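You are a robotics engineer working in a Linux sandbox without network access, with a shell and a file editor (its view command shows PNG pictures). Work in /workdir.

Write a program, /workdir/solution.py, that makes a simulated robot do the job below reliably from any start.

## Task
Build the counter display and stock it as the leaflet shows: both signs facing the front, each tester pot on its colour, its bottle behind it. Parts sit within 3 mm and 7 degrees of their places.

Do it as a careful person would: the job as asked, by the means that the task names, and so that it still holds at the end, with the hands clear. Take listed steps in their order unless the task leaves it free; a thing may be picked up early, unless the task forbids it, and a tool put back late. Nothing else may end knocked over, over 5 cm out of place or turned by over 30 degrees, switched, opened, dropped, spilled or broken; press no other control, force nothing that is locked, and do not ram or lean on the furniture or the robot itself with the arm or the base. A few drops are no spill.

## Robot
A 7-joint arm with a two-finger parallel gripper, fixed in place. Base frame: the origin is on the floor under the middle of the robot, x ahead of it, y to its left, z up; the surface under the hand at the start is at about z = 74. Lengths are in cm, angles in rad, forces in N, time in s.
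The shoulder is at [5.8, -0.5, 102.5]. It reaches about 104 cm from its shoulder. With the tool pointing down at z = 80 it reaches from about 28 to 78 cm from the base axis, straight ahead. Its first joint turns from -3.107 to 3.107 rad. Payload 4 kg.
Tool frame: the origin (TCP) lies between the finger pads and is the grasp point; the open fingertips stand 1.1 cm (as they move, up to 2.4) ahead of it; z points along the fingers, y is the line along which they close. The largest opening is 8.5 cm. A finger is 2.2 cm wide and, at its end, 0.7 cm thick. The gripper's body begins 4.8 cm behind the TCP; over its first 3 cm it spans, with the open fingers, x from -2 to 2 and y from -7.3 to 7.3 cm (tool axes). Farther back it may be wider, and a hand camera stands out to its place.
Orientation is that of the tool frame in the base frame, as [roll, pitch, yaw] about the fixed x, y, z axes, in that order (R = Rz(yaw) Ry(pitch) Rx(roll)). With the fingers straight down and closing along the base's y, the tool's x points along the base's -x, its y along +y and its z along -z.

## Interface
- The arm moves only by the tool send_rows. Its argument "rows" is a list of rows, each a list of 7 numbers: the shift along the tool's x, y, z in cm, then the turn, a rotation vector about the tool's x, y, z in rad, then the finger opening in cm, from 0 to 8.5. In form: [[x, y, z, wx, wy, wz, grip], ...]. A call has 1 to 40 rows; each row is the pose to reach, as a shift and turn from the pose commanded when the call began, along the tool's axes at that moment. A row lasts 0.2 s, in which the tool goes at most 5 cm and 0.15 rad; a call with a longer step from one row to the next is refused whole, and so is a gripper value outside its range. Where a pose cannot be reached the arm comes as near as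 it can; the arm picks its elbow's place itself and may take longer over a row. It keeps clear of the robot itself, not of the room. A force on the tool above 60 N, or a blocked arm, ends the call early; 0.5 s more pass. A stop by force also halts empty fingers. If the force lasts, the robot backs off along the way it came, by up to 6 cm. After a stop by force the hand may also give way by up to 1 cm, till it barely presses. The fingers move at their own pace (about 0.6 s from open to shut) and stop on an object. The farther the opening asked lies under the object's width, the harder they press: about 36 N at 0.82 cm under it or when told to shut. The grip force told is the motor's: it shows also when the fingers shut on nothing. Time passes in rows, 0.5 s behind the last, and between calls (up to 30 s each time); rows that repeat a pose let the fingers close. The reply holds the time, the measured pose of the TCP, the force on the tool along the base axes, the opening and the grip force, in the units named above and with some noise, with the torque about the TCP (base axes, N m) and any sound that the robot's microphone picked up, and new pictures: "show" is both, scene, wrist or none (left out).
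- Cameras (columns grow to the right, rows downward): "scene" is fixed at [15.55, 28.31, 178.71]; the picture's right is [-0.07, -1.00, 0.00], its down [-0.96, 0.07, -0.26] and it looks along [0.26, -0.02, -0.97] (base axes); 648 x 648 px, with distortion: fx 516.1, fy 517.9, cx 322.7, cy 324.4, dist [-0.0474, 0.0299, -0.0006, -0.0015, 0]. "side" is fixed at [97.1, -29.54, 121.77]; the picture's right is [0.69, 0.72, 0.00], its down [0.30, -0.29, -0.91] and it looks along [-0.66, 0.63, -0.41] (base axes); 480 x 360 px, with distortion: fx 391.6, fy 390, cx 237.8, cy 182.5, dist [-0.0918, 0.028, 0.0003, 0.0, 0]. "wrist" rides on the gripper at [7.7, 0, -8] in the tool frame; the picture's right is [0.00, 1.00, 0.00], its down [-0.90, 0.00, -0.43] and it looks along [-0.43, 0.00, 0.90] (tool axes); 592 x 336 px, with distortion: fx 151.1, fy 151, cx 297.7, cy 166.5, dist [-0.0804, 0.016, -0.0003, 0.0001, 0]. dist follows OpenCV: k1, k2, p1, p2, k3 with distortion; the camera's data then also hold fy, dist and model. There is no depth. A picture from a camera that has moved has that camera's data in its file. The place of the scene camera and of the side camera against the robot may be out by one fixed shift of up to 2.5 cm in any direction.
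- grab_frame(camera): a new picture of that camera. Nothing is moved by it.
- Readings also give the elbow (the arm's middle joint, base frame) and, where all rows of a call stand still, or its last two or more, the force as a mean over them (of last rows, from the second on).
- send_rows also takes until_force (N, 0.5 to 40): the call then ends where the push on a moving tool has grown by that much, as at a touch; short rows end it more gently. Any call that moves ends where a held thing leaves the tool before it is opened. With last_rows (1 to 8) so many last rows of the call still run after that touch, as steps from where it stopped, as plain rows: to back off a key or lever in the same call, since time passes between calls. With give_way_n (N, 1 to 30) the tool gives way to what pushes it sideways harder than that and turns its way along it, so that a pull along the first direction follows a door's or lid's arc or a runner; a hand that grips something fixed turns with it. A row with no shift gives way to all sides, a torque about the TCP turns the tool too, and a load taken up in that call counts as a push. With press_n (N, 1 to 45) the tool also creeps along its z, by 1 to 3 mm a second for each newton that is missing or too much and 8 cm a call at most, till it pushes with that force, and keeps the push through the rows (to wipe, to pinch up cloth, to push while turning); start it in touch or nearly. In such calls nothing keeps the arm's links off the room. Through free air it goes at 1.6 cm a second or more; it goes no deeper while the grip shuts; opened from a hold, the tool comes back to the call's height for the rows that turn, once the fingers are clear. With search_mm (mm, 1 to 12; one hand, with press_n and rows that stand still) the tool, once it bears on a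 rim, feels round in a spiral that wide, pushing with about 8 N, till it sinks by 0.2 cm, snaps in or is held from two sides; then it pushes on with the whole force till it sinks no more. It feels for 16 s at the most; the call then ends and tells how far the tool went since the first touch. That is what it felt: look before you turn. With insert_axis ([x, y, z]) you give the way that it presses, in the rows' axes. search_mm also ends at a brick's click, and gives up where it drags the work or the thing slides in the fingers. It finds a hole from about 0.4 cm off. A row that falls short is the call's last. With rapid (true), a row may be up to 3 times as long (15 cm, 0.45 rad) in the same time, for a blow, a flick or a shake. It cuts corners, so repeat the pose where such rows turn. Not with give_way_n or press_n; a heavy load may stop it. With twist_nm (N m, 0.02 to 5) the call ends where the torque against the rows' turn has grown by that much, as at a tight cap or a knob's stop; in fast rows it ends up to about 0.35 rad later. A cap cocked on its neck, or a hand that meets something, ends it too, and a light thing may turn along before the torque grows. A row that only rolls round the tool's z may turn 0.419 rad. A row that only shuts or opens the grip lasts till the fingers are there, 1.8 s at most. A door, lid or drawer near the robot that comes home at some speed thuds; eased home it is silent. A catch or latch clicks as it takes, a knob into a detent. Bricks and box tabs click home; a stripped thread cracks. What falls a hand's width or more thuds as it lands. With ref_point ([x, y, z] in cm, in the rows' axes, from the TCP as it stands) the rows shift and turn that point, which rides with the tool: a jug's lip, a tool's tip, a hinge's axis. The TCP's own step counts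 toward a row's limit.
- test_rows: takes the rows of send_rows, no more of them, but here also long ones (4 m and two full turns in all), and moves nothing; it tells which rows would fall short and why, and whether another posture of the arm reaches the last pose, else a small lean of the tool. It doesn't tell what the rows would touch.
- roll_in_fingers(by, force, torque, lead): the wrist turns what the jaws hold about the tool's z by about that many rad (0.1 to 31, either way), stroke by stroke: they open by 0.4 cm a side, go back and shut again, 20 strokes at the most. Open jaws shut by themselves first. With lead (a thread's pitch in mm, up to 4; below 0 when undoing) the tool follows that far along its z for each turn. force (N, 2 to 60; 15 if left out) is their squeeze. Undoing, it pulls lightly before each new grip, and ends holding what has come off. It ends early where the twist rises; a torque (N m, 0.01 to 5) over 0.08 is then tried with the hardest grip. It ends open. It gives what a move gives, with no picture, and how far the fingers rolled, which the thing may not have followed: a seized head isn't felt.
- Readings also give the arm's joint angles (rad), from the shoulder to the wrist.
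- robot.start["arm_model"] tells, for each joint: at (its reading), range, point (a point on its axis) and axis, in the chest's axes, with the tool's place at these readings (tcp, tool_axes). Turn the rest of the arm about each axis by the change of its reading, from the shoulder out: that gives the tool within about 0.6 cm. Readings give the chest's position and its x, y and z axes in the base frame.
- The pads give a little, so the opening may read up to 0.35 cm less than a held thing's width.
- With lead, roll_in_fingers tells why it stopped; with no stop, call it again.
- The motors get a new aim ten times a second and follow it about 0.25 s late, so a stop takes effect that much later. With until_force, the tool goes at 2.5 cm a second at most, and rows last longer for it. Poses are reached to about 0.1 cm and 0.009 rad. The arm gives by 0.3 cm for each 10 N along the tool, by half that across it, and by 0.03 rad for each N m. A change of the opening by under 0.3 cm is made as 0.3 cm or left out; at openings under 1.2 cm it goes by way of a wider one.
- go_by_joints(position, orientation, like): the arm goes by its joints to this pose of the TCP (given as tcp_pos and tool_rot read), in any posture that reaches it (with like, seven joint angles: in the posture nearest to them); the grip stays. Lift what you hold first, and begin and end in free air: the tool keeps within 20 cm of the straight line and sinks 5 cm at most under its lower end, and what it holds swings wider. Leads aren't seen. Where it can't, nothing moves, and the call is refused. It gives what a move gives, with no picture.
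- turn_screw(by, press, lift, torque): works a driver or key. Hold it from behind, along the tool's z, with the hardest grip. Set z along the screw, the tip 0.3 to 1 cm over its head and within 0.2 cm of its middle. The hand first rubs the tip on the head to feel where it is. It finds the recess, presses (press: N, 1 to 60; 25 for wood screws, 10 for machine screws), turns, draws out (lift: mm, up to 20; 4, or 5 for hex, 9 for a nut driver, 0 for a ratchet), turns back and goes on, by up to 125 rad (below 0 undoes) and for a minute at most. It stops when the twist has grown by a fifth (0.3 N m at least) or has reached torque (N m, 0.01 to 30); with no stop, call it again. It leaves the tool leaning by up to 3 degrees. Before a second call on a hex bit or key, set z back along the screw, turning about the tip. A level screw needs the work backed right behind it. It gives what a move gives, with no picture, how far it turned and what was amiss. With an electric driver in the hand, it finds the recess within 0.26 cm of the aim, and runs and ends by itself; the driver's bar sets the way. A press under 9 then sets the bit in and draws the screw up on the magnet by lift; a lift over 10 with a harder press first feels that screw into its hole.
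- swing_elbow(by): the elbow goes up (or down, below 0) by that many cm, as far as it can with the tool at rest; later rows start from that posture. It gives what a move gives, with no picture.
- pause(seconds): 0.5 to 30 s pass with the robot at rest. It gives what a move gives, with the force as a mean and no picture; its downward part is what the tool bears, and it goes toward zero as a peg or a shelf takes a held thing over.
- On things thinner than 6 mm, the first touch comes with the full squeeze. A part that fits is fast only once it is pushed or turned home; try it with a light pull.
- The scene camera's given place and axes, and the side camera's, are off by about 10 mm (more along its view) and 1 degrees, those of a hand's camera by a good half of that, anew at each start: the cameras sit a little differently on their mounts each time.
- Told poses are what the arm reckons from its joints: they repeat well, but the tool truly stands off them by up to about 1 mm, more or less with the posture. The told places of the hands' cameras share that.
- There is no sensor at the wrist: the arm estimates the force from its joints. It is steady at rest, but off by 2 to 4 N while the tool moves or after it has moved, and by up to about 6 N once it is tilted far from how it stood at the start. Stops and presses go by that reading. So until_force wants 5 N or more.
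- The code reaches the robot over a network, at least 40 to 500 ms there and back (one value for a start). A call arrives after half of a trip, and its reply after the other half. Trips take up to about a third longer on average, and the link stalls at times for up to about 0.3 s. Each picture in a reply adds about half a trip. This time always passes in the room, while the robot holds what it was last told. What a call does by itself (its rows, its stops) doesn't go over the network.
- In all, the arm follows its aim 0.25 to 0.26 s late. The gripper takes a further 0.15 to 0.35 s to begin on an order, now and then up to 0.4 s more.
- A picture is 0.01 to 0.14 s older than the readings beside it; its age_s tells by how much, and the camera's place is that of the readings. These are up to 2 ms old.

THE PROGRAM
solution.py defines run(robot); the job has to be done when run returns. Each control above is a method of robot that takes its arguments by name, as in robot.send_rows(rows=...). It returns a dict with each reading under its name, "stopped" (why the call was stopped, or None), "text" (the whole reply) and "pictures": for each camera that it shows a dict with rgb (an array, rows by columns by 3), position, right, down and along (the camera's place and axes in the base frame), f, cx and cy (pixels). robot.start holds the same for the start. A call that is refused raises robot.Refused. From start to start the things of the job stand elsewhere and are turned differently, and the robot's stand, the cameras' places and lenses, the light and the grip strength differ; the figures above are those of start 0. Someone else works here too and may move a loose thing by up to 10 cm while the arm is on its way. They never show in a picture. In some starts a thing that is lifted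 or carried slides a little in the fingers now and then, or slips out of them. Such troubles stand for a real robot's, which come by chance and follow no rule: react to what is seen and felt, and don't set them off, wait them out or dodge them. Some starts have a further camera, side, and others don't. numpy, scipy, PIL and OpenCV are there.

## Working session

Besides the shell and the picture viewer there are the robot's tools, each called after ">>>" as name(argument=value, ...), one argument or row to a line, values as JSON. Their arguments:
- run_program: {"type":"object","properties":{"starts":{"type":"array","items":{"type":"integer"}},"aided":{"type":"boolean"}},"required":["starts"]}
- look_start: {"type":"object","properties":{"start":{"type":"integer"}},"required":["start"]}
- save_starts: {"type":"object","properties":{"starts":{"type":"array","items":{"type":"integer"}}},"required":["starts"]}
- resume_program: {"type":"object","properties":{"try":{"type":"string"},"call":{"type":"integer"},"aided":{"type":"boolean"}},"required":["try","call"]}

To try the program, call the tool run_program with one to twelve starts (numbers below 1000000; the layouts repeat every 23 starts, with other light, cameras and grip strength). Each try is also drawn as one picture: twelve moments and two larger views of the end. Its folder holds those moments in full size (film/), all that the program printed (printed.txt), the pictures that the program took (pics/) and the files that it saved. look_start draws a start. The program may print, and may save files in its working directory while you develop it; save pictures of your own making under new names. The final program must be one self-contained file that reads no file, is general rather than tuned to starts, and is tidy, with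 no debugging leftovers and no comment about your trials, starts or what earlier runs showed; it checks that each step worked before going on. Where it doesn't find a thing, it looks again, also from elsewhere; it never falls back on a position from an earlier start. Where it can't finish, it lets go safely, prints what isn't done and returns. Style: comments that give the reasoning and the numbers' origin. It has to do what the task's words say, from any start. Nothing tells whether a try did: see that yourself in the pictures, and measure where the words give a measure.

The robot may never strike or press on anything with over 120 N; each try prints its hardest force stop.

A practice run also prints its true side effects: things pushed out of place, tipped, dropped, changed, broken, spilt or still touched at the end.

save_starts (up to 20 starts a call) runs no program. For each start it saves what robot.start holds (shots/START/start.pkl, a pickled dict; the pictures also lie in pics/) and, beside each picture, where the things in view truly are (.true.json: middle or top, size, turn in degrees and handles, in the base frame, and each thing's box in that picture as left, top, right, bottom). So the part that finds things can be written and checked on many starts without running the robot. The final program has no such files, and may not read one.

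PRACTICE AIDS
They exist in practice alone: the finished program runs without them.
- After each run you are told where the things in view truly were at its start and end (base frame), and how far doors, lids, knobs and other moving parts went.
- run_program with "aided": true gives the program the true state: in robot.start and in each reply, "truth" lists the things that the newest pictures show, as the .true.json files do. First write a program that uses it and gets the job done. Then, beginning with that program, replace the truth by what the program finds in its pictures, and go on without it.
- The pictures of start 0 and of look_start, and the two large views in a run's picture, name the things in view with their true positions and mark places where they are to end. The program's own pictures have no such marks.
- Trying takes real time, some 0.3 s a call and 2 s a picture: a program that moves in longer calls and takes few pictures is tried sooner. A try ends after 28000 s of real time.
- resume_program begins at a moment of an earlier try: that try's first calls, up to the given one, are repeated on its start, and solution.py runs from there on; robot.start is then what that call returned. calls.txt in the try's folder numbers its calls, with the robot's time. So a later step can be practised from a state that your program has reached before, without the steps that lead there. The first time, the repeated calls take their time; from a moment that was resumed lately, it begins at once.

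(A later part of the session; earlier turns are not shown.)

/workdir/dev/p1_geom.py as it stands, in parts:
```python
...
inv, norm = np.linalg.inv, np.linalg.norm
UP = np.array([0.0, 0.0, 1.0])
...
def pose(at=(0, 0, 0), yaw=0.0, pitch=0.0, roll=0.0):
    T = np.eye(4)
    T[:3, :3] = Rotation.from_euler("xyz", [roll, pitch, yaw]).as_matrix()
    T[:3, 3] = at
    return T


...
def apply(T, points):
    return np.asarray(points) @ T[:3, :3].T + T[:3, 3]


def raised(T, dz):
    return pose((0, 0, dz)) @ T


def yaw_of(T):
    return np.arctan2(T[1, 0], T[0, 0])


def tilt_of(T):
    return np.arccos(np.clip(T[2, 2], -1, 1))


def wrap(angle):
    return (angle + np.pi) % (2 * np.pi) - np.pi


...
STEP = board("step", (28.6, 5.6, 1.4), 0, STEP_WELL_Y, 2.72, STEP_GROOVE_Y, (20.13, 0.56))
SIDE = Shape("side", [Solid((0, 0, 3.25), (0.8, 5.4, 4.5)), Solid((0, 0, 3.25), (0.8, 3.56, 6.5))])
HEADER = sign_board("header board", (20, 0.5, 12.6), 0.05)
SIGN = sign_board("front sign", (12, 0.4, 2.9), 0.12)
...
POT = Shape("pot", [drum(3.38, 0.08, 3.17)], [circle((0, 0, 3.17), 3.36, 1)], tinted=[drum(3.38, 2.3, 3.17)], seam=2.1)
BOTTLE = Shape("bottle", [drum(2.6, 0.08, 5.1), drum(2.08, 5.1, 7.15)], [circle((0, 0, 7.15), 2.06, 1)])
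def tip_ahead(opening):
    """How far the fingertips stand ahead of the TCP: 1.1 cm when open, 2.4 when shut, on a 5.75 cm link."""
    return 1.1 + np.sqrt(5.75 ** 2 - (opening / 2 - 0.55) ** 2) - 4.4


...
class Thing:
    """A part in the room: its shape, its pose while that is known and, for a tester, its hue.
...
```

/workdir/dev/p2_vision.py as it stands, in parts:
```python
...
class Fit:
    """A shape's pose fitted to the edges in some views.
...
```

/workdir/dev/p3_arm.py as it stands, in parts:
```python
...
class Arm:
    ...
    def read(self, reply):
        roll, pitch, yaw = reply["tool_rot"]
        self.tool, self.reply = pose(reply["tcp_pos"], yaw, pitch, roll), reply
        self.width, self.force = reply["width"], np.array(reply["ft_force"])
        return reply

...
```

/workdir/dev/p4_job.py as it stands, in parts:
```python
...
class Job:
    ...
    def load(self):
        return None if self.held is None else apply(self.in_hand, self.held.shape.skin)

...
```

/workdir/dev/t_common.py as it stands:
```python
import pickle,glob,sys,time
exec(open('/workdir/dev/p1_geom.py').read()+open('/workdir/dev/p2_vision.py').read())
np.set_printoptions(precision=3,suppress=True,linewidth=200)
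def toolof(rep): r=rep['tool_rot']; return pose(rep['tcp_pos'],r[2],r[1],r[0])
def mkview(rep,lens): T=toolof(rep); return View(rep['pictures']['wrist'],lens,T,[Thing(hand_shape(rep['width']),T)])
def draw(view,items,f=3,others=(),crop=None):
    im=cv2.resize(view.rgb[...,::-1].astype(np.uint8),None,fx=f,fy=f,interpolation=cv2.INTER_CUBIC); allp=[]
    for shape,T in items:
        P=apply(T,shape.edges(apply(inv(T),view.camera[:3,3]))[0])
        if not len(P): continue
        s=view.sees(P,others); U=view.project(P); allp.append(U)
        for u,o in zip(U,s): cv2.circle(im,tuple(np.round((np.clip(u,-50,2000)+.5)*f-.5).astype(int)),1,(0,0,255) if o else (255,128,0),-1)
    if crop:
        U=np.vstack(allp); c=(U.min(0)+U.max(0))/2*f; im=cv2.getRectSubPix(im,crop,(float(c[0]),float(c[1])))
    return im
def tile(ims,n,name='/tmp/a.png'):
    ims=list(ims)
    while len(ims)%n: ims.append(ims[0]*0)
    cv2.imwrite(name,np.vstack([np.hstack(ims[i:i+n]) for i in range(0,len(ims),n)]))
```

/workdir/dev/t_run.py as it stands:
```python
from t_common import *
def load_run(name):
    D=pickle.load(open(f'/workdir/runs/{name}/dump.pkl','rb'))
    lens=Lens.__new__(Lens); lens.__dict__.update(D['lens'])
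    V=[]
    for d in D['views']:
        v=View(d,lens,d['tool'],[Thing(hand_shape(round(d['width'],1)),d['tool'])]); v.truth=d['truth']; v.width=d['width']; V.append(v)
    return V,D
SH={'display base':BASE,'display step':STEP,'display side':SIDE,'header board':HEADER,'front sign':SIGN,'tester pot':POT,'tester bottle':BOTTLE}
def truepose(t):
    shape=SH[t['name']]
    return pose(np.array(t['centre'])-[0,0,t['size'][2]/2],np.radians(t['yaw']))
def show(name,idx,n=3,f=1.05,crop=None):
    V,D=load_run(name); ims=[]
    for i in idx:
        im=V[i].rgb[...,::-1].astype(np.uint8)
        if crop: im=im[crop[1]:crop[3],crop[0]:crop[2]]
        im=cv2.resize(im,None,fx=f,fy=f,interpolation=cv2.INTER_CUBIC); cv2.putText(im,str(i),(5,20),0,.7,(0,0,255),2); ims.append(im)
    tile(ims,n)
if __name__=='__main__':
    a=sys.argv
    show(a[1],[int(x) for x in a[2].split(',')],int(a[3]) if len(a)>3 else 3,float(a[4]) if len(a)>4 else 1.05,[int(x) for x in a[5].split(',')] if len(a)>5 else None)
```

```bash
cd /workdir/dev && cat > t_slide.py <<'E'
from t_run import *
W={SIDE:5.4,STEP:5.6,HEADER:.48,SIGN:.4,POT:3.42,BOTTLE:2.08}
res=collections.defaultdict(list)
for s in (1,2,3,4,7,8):
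    V,D=load_run(f'009_start{s}'); ref=None
    for i,v in enumerate(V):
        if i<10: continue
        T=[t for t in v.truth if t['name'] in SH]
        held=[t for t in T if SH[t['name']] in W and abs(v.width-W[SH[t['name']]])<.09 and norm(t['centre']-v.carrier[:3,3])<7]
        if not held: ref=None; continue
        t=min(held,key=lambda t:norm(t['centre']-v.carrier[:3,3])); shape=SH[t['name']]
        oth=[Thing(SH[o['name']],truepose(o)) for o in T if o is not t and o['tilt']<8]
        th=Thing(shape); tool=v.carrier
        if ref is None:
            ref=inv(tool)@raised(truepose(t),-.04); ref[1,3]=0
            if shape is not POT and shape is not BOTTLE:
                y=ref[:3,1]; R=Rotation.align_vectors([[0,np.sign(y[1]),0]],[y])[0].as_matrix(); ref[:3,:3]=R@ref[:3,:3]
            continue
        g=tool@ref; frame=tool@pose((0,0,tip_ahead(v.width)-.8))
        kept=Fit(th,g,[v],[.04,.04,.04,.003,.005,.003],(3,2,1.5),oth,frame)
        slid=max((Fit(th,raised(g,-d),[v],[.3,.04,.4,.003,.1,.003],(8,5,3,2,1.5),oth,frame) for d in (0,.7,1.4)),key=lambda f:f.support)
        err=lambda f:apply(inv(tool),apply(f.place,UP*t['size'][2]/2))-apply(inv(tool),t['centre'])
        e0,e1=err(kept),err(slid)
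        res[shape.name].append([kept.support,slid.support-kept.support,abs(e0[0]),abs(e1[0]),abs(e0[2]),abs(e1[2]),abs(np.degrees(tilt_of(slid.place))-t['tilt'])])
        if slid.support>kept.support+.08 or norm(e0)>.25 or kept.support<.5: print(s,i,shape.name[:6],'sup %.2f %.2f'%(kept.support,slid.support),np.round(e0,2),np.round(e1,2),'tilt',t['tilt'],'%.1f'%np.degrees(tilt_of(slid.place)))
for k,a in res.items(): print(k,len(a),np.median(a,0),np.percentile(a,90,axis=0))
E
python3 t_slide.py
```

```text
1 13 side sup 0.64 0.77 [-0.05  0.04  0.14] [-0.04  0.04  0.2 ] tilt 0 1.1
1 14 side sup 0.78 0.88 [0.01 0.02 0.1 ] [0.02 0.02 0.07] tilt 2 1.3
1 15 side sup 0.85 0.95 [-0.03  0.05  0.12] [0.03 0.05 0.04] tilt 2 0.7
1 20 side sup 0.81 0.96 [-0.01 -0.04  0.08] [-0.01 -0.04  0.11] tilt 0 1.2
1 23 side sup 0.65 0.93 [-0.1  -0.01  0.11] [-0.13 -0.01  0.21] tilt 1 0.5
1 37 header sup 0.68 0.77 [0.01 0.06 0.06] [-0.17  0.06  0.8 ] tilt 1 4.9
1 44 bottle sup 0.63 0.71 [ 0.03 -0.02  0.1 ] [ 0.02 -0.02  0.16] tilt 1 1.5
1 46 bottle sup 0.60 0.76 [ 0.11 -0.03  0.09] [ 0.19 -0.02  0.18] tilt 0 5.9
1 51 bottle sup 0.64 0.82 [ 0.   -0.03  0.06] [-0.04 -0.01  0.08] tilt 0 1.8
1 58 bottle sup 0.54 0.79 [-0.04 -0.03  0.09] [-0.22 -0.03  0.57] tilt 1 2.1
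1 59 bottle sup 0.37 0.55 [-0.04  0.01  0.07] [-0.75 -0.01  1.15] tilt 0 0.6
1 60 bottle sup 0.46 0.81 [-0.06 -0.03  0.05] [-0.55 -0.04  1.02] tilt 6 6.9
1 61 bottle sup 0.43 0.60 [0.   0.04 0.08] [-0.55  0.04  1.2 ] tilt 0 3.0
1 62 bottle sup 0.47 0.81 [-0.09 -0.04  0.08] [-0.6  -0.05  1.1 ] tilt 6 6.5
1 63 bottle sup 0.43 0.67 [0.03 0.01 0.06] [-0.54 -0.    1.16] tilt 0 2.3
1 64 bottle sup 0.50 0.80 [ 0.02 -0.01  0.09] [-0.49 -0.03  1.08] tilt 6 6.6
1 65 bottle sup 0.50 0.75 [0.02 0.   0.1 ] [-0.51 -0.02  1.11] tilt 6 6.6
1 72 bottle sup 0.64 0.75 [-0.01  0.01  0.06] [-0.08  0.01  0.24] tilt 0 1.2
1 73 bottle sup 0.62 0.72 [-0.01 -0.03 -0.27] [-0.04 -0.02  0.11] tilt 0 1.1
1 74 bottle sup 0.51 0.74 [ 0.    0.01 -0.19] [0.1  0.01 0.2 ] tilt 0 2.4
1 79 bottle sup 0.57 0.68 [-0.03  0.01  0.05] [-0.08  0.01  0.23] tilt 0 0.2
1 81 bottle sup 0.73 0.81 [0.01 0.04 0.05] [0.04 0.05 0.08] tilt 0 0.9
1 86 pot sup 0.75 0.91 [-0.03  0.02  0.08] [-0.13  0.02  0.25] tilt 0 2.0
1 93 pot sup 0.74 0.86 [ 0.03 -0.02 -0.  ] [ 0.1  -0.02 -0.05] tilt 0 1.7
2 20 side sup 0.69 0.80 [-0.05  0.03  0.06] [-0.05  0.03  0.03] tilt 0 1.3
2 22 side sup 0.83 0.92 [-0.    0.06  0.13] [0.04 0.06 0.08] tilt 1 0.8
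2 43 bottle sup 0.68 0.76 [0.02 0.01 0.06] [-0.24  0.03  0.56] tilt 1 0.4
2 44 bottle sup 0.69 0.89 [ 0.02 -0.01  0.  ] [-0.44 -0.01  0.97] tilt 1 2.2
2 52 bottle sup 0.72 0.80 [-0.02 -0.03  0.02] [-0.44 -0.02  1.  ] tilt 0 2.7
2 53 bottle sup 0.54 0.71 [0.04 0.01 0.08] [-0.2   0.    0.64] tilt 0 3.9
2 58 bottle sup 0.60 0.73 [-0.    0.08  0.06] [-0.23  0.09  0.53] tilt 1 1.3
2 60 bottle sup 0.54 0.66 [-0.08 -0.04  0.04] [-0.41 -0.04  0.57] tilt 1 2.2
2 72 bottle sup 0.65 0.83 [-0.   -0.02  0.1 ] [-0.57 -0.03  1.  ] tilt 1 0.1
2 75 bottle sup 0.50 0.90 [0.02 0.03 0.05] [-0.54  0.04  1.05] tilt 0 1.8
2 76 bottle sup 0.76 0.85 [-0.    0.07  0.04] [-0.5   0.08  1.01] tilt 5 7.7
2 77 bottle sup 0.53 0.74 [0.01 0.04 0.09] [-0.38  0.05  0.37] tilt 0 1.7
2 78 bottle sup 0.43 0.62 [-0.04  0.02  0.02] [-0.21  0.03  0.03] tilt 0 3.4
2 87 pot sup 0.80 0.88 [-0.02  0.06  0.1 ] [-0.02  0.06  0.1 ] tilt 0 1.9
2 108 pot sup 0.61 0.72 [ 0.02 -0.01 -0.02] [-0.1  -0.    0.11] tilt 0 1.2
2 124 front  sup 0.73 0.83 [-0.01  0.08 -0.07] [-0.03  0.1   0.43] tilt 1 1.7
3 13 side sup 0.76 0.90 [ 0.02 -0.02  0.09] [ 0.12 -0.02 -0.03] tilt 0 2.4
3 14 side sup 0.74 0.88 [-0.07  0.02  0.08] [0.   0.02 0.21] tilt 1 4.6
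3 20 side sup 0.45 0.54 [-0.    0.01 -0.06] [ 0.01  0.01 -0.01] tilt 0 1.3
3 21 side sup 0.68 0.86 [ 0.07  0.01 -0.06] [0.07 0.01 0.02] tilt 6 4.7
3 22 side sup 0.79 0.90 [ 0.05 -0.05  0.03] [ 0.06 -0.05  0.04] tilt 6 5.6
3 23 side sup 0.48 0.93 [ 0.07  0.   -0.01] [ 0.06 -0.01 -0.01] tilt 6 5.7
3 24 side sup 0.50 0.93 [ 0.07  0.   -0.01] [ 0.07 -0.01 -0.01] tilt 6 5.7
3 31 pot sup 0.72 0.83 [-0.    0.    0.11] [-0.1   0.01  0.23] tilt 0 1.8
3 32 pot sup 0.66 0.75 [0.02 0.07 0.03] [-0.07  0.07  0.14] tilt 1 1.1
3 39 pot sup 0.60 0.75 [ 0.03 -0.04  0.04] [ 0.11 -0.04  0.03] tilt 1 1.6
3 40 pot sup 0.62 0.86 [ 0.   -0.01  0.12] [ 0.08 -0.01  0.08] tilt 1 2.8
3 47 pot sup 0.55 0.65 [ 0.03 -0.01 -0.03] [ 0.32 -0.01 -0.22] tilt 0 4.9
3 54 pot sup 0.59 0.70 [-0.   -0.05  0.06] [-0.01 -0.06  0.11] tilt 0 1.5
3 55 pot sup 0.52 0.70 [ 0.01 -0.01  0.09] [-0.12 -0.03  0.24] tilt 0 2.3
3 64 pot sup 0.65 0.77 [ 0.03 -0.01  0.11] [ 0.02 -0.01  0.15] tilt 0 1.5
4 20 side sup 0.73 0.82 [0.02 0.06 0.04] [0.02 0.06 0.14] tilt 0 0.8
4 21 side sup 0.73 0.90 [0.   0.   0.01] [ 0.09 -0.   -0.03] tilt 2 0.2
4 22 side sup 0.74 0.91 [0.04 0.06 0.03] [0.13 0.06 0.01] tilt 2 0.9
4 37 header sup 0.72 0.82 [0.02 0.05 0.07] [0.01 0.06 0.45] tilt 1 2.2
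4 49 bottle sup 0.66 0.84 [-0.05 -0.01  0.11] [-0.09 -0.02  0.22] tilt 0 1.0
4 56 bottle sup 0.56 0.69 [-0.02 -0.1   0.02] [-0.27 -0.03  1.84] tilt 1 10.0
4 57 bottle sup 0.72 0.93 [ 0.17 -0.09  0.01] [ 0.1  -0.08 -0.01] tilt 1 2.4
4 58 bottle sup 0.72 0.92 [ 0.16 -0.08  0.01] [ 0.08 -0.07 -0.  ] tilt 1 2.2
4 70 bottle sup 0.63 0.81 [ 0.05 -0.08  0.03] [-0.   -0.08 -0.03] tilt 0 1.1
4 78 pot sup 0.56 0.79 [ 0.03 -0.03 -0.22] [-0.02 -0.03  0.17] tilt 0 1.6
4 79 pot sup 0.38 0.91 [-0.01 -0.08 -0.17] [-0.01 -0.06  0.16] tilt 0 1.1
4 80 pot sup 0.19 0.83 [ 0.02 -0.05 -0.09] [-0.06 -0.03  0.19] tilt 1 1.3
4 88 pot sup 0.80 0.92 [-0.02  0.05  0.08] [ 0.08  0.05 -0.08] tilt 0 1.1
4 103 pot sup 0.39 0.80 [ 0.02 -0.03  0.05] [ 0.09 -0.03 -0.08] tilt 5 5.9
4 111 pot sup 0.60 0.88 [ 0.04 -0.04  0.05] [ 0.14 -0.05 -0.12] tilt 0 1.2
7 13 side sup 0.72 0.84 [0.02 0.07 0.07] [0.04 0.07 0.01] tilt 0 1.2
7 15 side sup 0.77 0.98 [0.12 0.01 0.04] [ 0.16  0.01 -0.03] tilt 2 0.4
7 21 side sup 0.74 0.89 [-0.    0.12  0.07] [0.02 0.12 0.03] tilt 1 0.5
7 22 side sup 0.62 0.81 [-0.03  0.06  0.  ] [ 0.08  0.05 -0.22] tilt 2 1.0
7 37 header sup 0.80 0.92 [-0.13  0.03  0.04] [-0.18  0.02  0.09] tilt 0 1.4
7 73 bottle sup 0.74 0.82 [ 0.04 -0.    0.07] [0.04 0.   0.08] tilt 0 1.4
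7 74 bottle sup 0.72 0.80 [0.05 0.05 0.06] [-0.09  0.05  0.15] tilt 0 3.2
7 90 pot sup 0.84 0.93 [-0.02  0.02 -0.03] [ 0.03  0.02 -0.11] tilt 1 0.5
7 104 pot sup 0.61 0.72 [-0.01  0.07  0.09] [-0.07  0.07  0.19] tilt 4 5.2
7 122 front  sup 0.60 0.72 [-0.08  0.06  0.  ] [0.13 0.07 0.37] tilt 0 4.8
7 123 front  sup 0.74 0.87 [-0.16  0.07  0.02] [-0.44  0.06  0.92] tilt 0 7.0
8 42 side sup 0.70 0.88 [0.05 0.06 0.09] [ 0.11  0.06 -0.02] tilt 1 1.5
8 43 side sup 0.79 0.88 [-0.02  0.05  0.14] [0.05 0.04 0.03] tilt 1 1.1
8 57 header sup 0.73 0.82 [0.07 0.04 0.04] [ 0.24  0.04 -0.05] tilt 1 3.8
8 59 header sup 0.72 0.88 [ 0.11 -0.01  0.07] [ 0.28 -0.01 -0.11] tilt 1 3.9
8 66 bottle sup 0.60 0.69 [0.03 0.   0.01] [0.   0.01 0.02] tilt 1 0.8
8 100 bottle sup 0.51 0.62 [-0.07 -0.04  0.08] [-0.6  -0.01  0.43] tilt 1 4.6
8 101 bottle sup 0.48 0.72 [-0.06  0.02  0.07] [-0.12  0.02  0.13] tilt 0 1.0
8 102 bottle sup 0.27 0.66 [-0.07 -0.03  0.08] [-0.59 -0.01  0.49] tilt 0 3.3
8 103 bottle sup 0.08 0.11 [-0.1  -0.01  0.03] [-0.2  -0.01 -0.  ] tilt 1 0.8
8 110 pot sup 0.68 0.76 [ 0.01 -0.02  0.07] [-0.05 -0.02  0.16] tilt 0 0.9
8 120 pot sup 0.63 0.77 [-0.    0.03  0.09] [-0.13  0.03  0.24] tilt 0 1.7
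8 128 pot sup 0.64 0.73 [ 0.07 -0.05  0.06] [-0.02 -0.04  0.15] tilt 0 2.0
8 130 pot sup 0.63 0.74 [ 0.12 -0.01  0.  ] [ 0.01 -0.01  0.12] tilt 0 1.4
8 136 pot sup 0.58 0.67 [-0.05 -0.05  0.06] [-0.73 -0.    1.76] tilt 0 15.2
8 138 pot sup 0.52 0.66 [-0.04  0.02  0.08] [-0.2   0.02  0.28] tilt 0 1.3
8 146 pot sup 0.67 0.79 [-0.    0.05  0.12] [-0.02  0.06  0.16] tilt 1 1.6
side 39 [0.743 0.092 0.032 0.037 0.082 0.046 0.874] [0.892 0.198 0.068 0.111 0.132 0.2   1.664]
step 15 [0.931 0.001 0.023 0.024 0.068 0.068 0.209] [0.964 0.002 0.076 0.076 0.09  0.093 0.374]
header board 18 [0.82  0.044 0.024 0.051 0.053 0.101 0.66 ] [0.963 0.11  0.118 0.254 0.075 0.554 2.824]
bottle 81 [0.667 0.073 0.03  0.104 0.066 0.127 1.078] [0.799 0.234 0.081 0.536 0.108 1.05  3.187]
pot 99 [0.681 0.046 0.03  0.039 0.054 0.115 0.883] [0.796 0.136 0.07  0.136 0.102 0.227 1.933]
front sign 6 [0.82  0.071 0.038 0.13  0.034 0.4   1.687] [0.917 0.123 0.119 0.326 0.076 0.955 5.87 ]
```

```bash
cd /workdir/dev && python3 - <<'E'
s=open('t_slide.py').read()
s=s.replace("slid=max((Fit(th,raised(g,-d),[v],[.3,.04,.4,.003,.1,.003],(8,5,3,2,1.5),oth,frame) for d in (0,.7,1.4)),key=lambda f:f.support)","slid=Fit(th,g,[v],[.08,.04,.12,.003,.06,.003],(6,4,3,2,1.5),oth,frame)")
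s=s.replace("if slid.support>kept.support+.08 or norm(e0)>.25 or kept.support<.5:","if slid.support>kept.support+.2 or abs(np.degrees(tilt_of(g))-t['tilt'])>2.4 or abs(np.degrees(tilt_of(slid.place))-t['tilt'])>3:")
s=s.replace("'%.1f'%np.degrees(tilt_of(slid.place)))","'%.0f %.0f'%(np.degrees(tilt_of(g)),np.degrees(tilt_of(slid.place))))")
open('t_slide.py','w').write(s)
E
python3 t_slide.py | sed 's/0\././g; s/  */ /g'
```

```text
1 23 side sup .65 .93 [-.1 -.01 .11] [-.1 -.01 .15] tilt 1 1 1
1 60 bottle sup .46 .67 [-.06 -.03 .05] [-.08 -.03 .08] tilt 6 6 7
3 23 side sup .48 .92 [ .07 . -.01] [ .05 -.01 .01] tilt 6 7 6
3 24 side sup .50 .92 [ .07 . -.01] [ .05 -.01 .01] tilt 6 7 6
4 78 pot sup .56 .66 [ .03 -.03 -.22] [ .05 -.04 -.11] tilt 0 0 4
4 79 pot sup .38 .87 [-.01 -.08 -.17] [ .04 -.06 .08] tilt 0 0 1
4 80 pot sup .19 .71 [ .02 -.05 -.09] [ .05 -.03 .05] tilt 1 3 2
4 103 pot sup .39 .79 [ .02 -.03 .05] [ .05 -.02 -.04] tilt 5 4 6
4 111 pot sup .60 .84 [ .04 -.04 .05] [ .06 -.05 -.03] tilt 0 1 1
8 101 bottle sup .48 .72 [-.06 .02 .07] [-.11 .02 .11] tilt 0 0 1
8 102 bottle sup .27 .55 [-.07 -.03 .08] [-.23 -.01 .12] tilt 0 1 4
side 39 [.743 .093 .032 .033 .082 .084 .626] [.892 .178 .068 .077 .132 .128 1.279]
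step 15 [.931 .001 .023 .024 .068 .068 .21 ] [.964 .001 .076 .076 .09 .091 .38 ]
header board 18 [.82 .021 .024 .039 .053 .056 .309] [.963 .053 .118 .12 .075 .087 .604]
bottle 81 [.667 .04 .03 .037 .066 .091 .661] [.799 .175 .081 .099 .108 .139 1.505]
pot 99 [.681 .039 .03 .03 .054 .065 .644] [.796 .104 .07 .073 .102 .131 1.452]
front sign 6 [.82 . .038 .076 .034 .038 .686] [.917 .028 .119 .149 .076 .1 1.812]
```

```bash
cd /workdir/dev && python3 - <<'E'
from t_run import *
import json
for s in range(23):
    st=pickle.load(open(f'/workdir/shots/{s}/start.pkl','rb')); T={}
    for f in glob.glob(f'/workdir/shots/{s}/pics/*.true.json'):
        J=json.load(open(f)); J=J if isinstance(J,list) else J.get('things',J)
        for t in J:
            if 'centre' in t: T[(t['name'],*t['centre'])]=t
    T=list(T.values()); g=lambda n:[t for t in T if t['name']==n]
    if not g('display base') or not g('display step'): print(s,'?'); continue
    m=st['arm_model']; j=np.array(m['point'])+st['chest position']; sh=j[1]; L=norm(j[3]-j[1])+norm(j[5]-j[3])
    B=truepose(g('display base')[0]); S=truepose(g('display step')[0])
    def over(p,z,marg=1.0): p=apply(B,(*p,0)); return norm((p-sh)[:2])-np.sqrt((L-marg)**2-(z+30.95-sh[2])**2)
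    bear=lambda p:np.arctan2(*(np.array(p)-sh)[1::-1])
    w=wrap(yaw_of(B)-np.pi/2-bear(B[:3,3]))
    far=max(norm((np.array(t['centre'])-sh)[:2]) for t in T if 'tester' in t['name'])
    print(s,'sh',np.round(sh,0),'base %.0f'%norm((B[:3,3]-sh)[:2]),'front wind %.1f'%w,'turn %.1f'%wrap(w-wrap(yaw_of(S)-np.pi/2-bear(S[:3,3]))),'over: side %.1f hdr %.1f bot %.1f pot %.1f'%(max(over((x,4.3),83) for x in(-12.8,12.8)),over((0,6.1),95.7),max(over((x,3.4),90.8) for x in(-9.6,9.6)),max(over((x,-2.6),81.5) for x in(-9.6,9.6))),'far tester %.0f'%far)
print(L)
E
```

```text
0 sh [  6.  -0. 102.] base 54 front wind 1.7 turn -2.6 over: side -4.3 hdr -13.3 bot -5.9 pot -8.5 far tester 76
1 sh [  6.  -0. 102.] base 57 front wind 1.4 turn -2.8 over: side -2.7 hdr -12.4 bot -4.2 pot -5.4 far tester 77
2 sh [  6.  -0. 102.] base 53 front wind -3.0 turn -1.2 over: side -11.3 hdr -9.7 bot -11.5 pot -19.1 far tester 82
3 sh [  6.  -0. 102.] base 65 front wind -3.1 turn -1.3 over: side -0.6 hdr 2.4 bot -0.5 pot -8.3 far tester 83
4 sh [  7.  -0. 102.] base 49 front wind -0.1 turn 2.0 over: side -23.0 hdr -25.1 bot -21.7 pot -17.9 far tester 68
5 sh [  6.  -0. 102.] base 58 front wind 0.1 turn 2.0 over: side -14.8 hdr -16.2 bot -13.2 pot -9.3 far tester 78
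6 sh [  6.  -1. 102.] base 59 front wind 1.5 turn -3.0 over: side 0.0 hdr -9.5 bot -1.4 pot -2.9 far tester 81
7 sh [  6.  -0. 102.] base 49 front wind 0.2 turn 2.1 over: side -22.5 hdr -25.3 bot -21.4 pot -17.7 far tester 73
8 sh [  6.  -0. 102.] base 56 front wind 2.8 turn -1.4 over: side -6.7 hdr -6.8 bot -7.3 pot -14.5 far tester 73
9 sh [  6.  -0. 102.] base 50 front wind -1.3 turn 0.8 over: side -10.1 hdr -19.8 bot -11.4 pot -11.9 far tester 69
10 sh [  6.  -0. 103.] base 54 front wind -1.8 turn 0.1 over: side -4.3 hdr -12.7 bot -5.9 pot -9.1 far tester 78
11 sh [  6.  -0. 102.] base 53 front wind 1.5 turn -2.7 over: side -6.3 hdr -15.7 bot -7.8 pot -9.6 far tester 73
12 sh [  6.  -1. 102.] base 56 front wind -3.0 turn -1.1 over: side -7.7 hdr -6.0 bot -7.9 pot -15.5 far tester 77
13 sh [  7.  -0. 102.] base 54 front wind 1.2 turn -3.0 over: side -6.4 hdr -16.0 bot -7.6 pot -7.8 far tester 72
14 sh [  6.  -0. 102.] base 58 front wind 0.4 turn 2.3 over: side -11.1 hdr -16.2 bot -10.5 pot -7.4 far tester 82
15 sh [  6.  -1. 102.] base 46 front wind 1.8 turn -2.5 over: side -12.4 hdr -20.7 bot -14.1 pot -17.3 far tester 71
16 sh [  6.  -0. 102.] base 58 front wind -2.0 turn -0.2 over: side 0.1 hdr -7.6 bot -1.5 pot -5.4 far tester 83
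17 sh [  6.  -0. 102.] base 53 front wind 1.1 turn 3.1 over: side -7.9 hdr -17.5 bot -9.0 pot -8.9 far tester 75
18 sh [  6.  -0. 102.] base 55 front wind -1.5 turn 0.3 over: side -4.5 hdr -14.0 bot -6.0 pot -7.5 far tester 81
19 sh [  6.  -0. 102.] base 55 front wind -1.5 turn 0.3 over: side -3.5 hdr -13.0 bot -5.0 pot -6.5 far tester 79
20 sh [  6.  -1. 102.] base 55 front wind -1.9 turn 0.1 over: side -3.0 hdr -11.2 bot -4.6 pot -8.1 far tester 79
21 sh [  6.  -0. 102.] base 52 front wind -3.1 turn -1.3 over: side -13.9 hdr -10.8 bot -13.9 pot -21.6 far tester 76
22 sh [  6.  -0. 102.] base 54 front wind -1.2 turn 0.7 over: side -6.2 hdr -15.8 bot -7.4 pot -7.6 far tester 77
73.52426653272232
```

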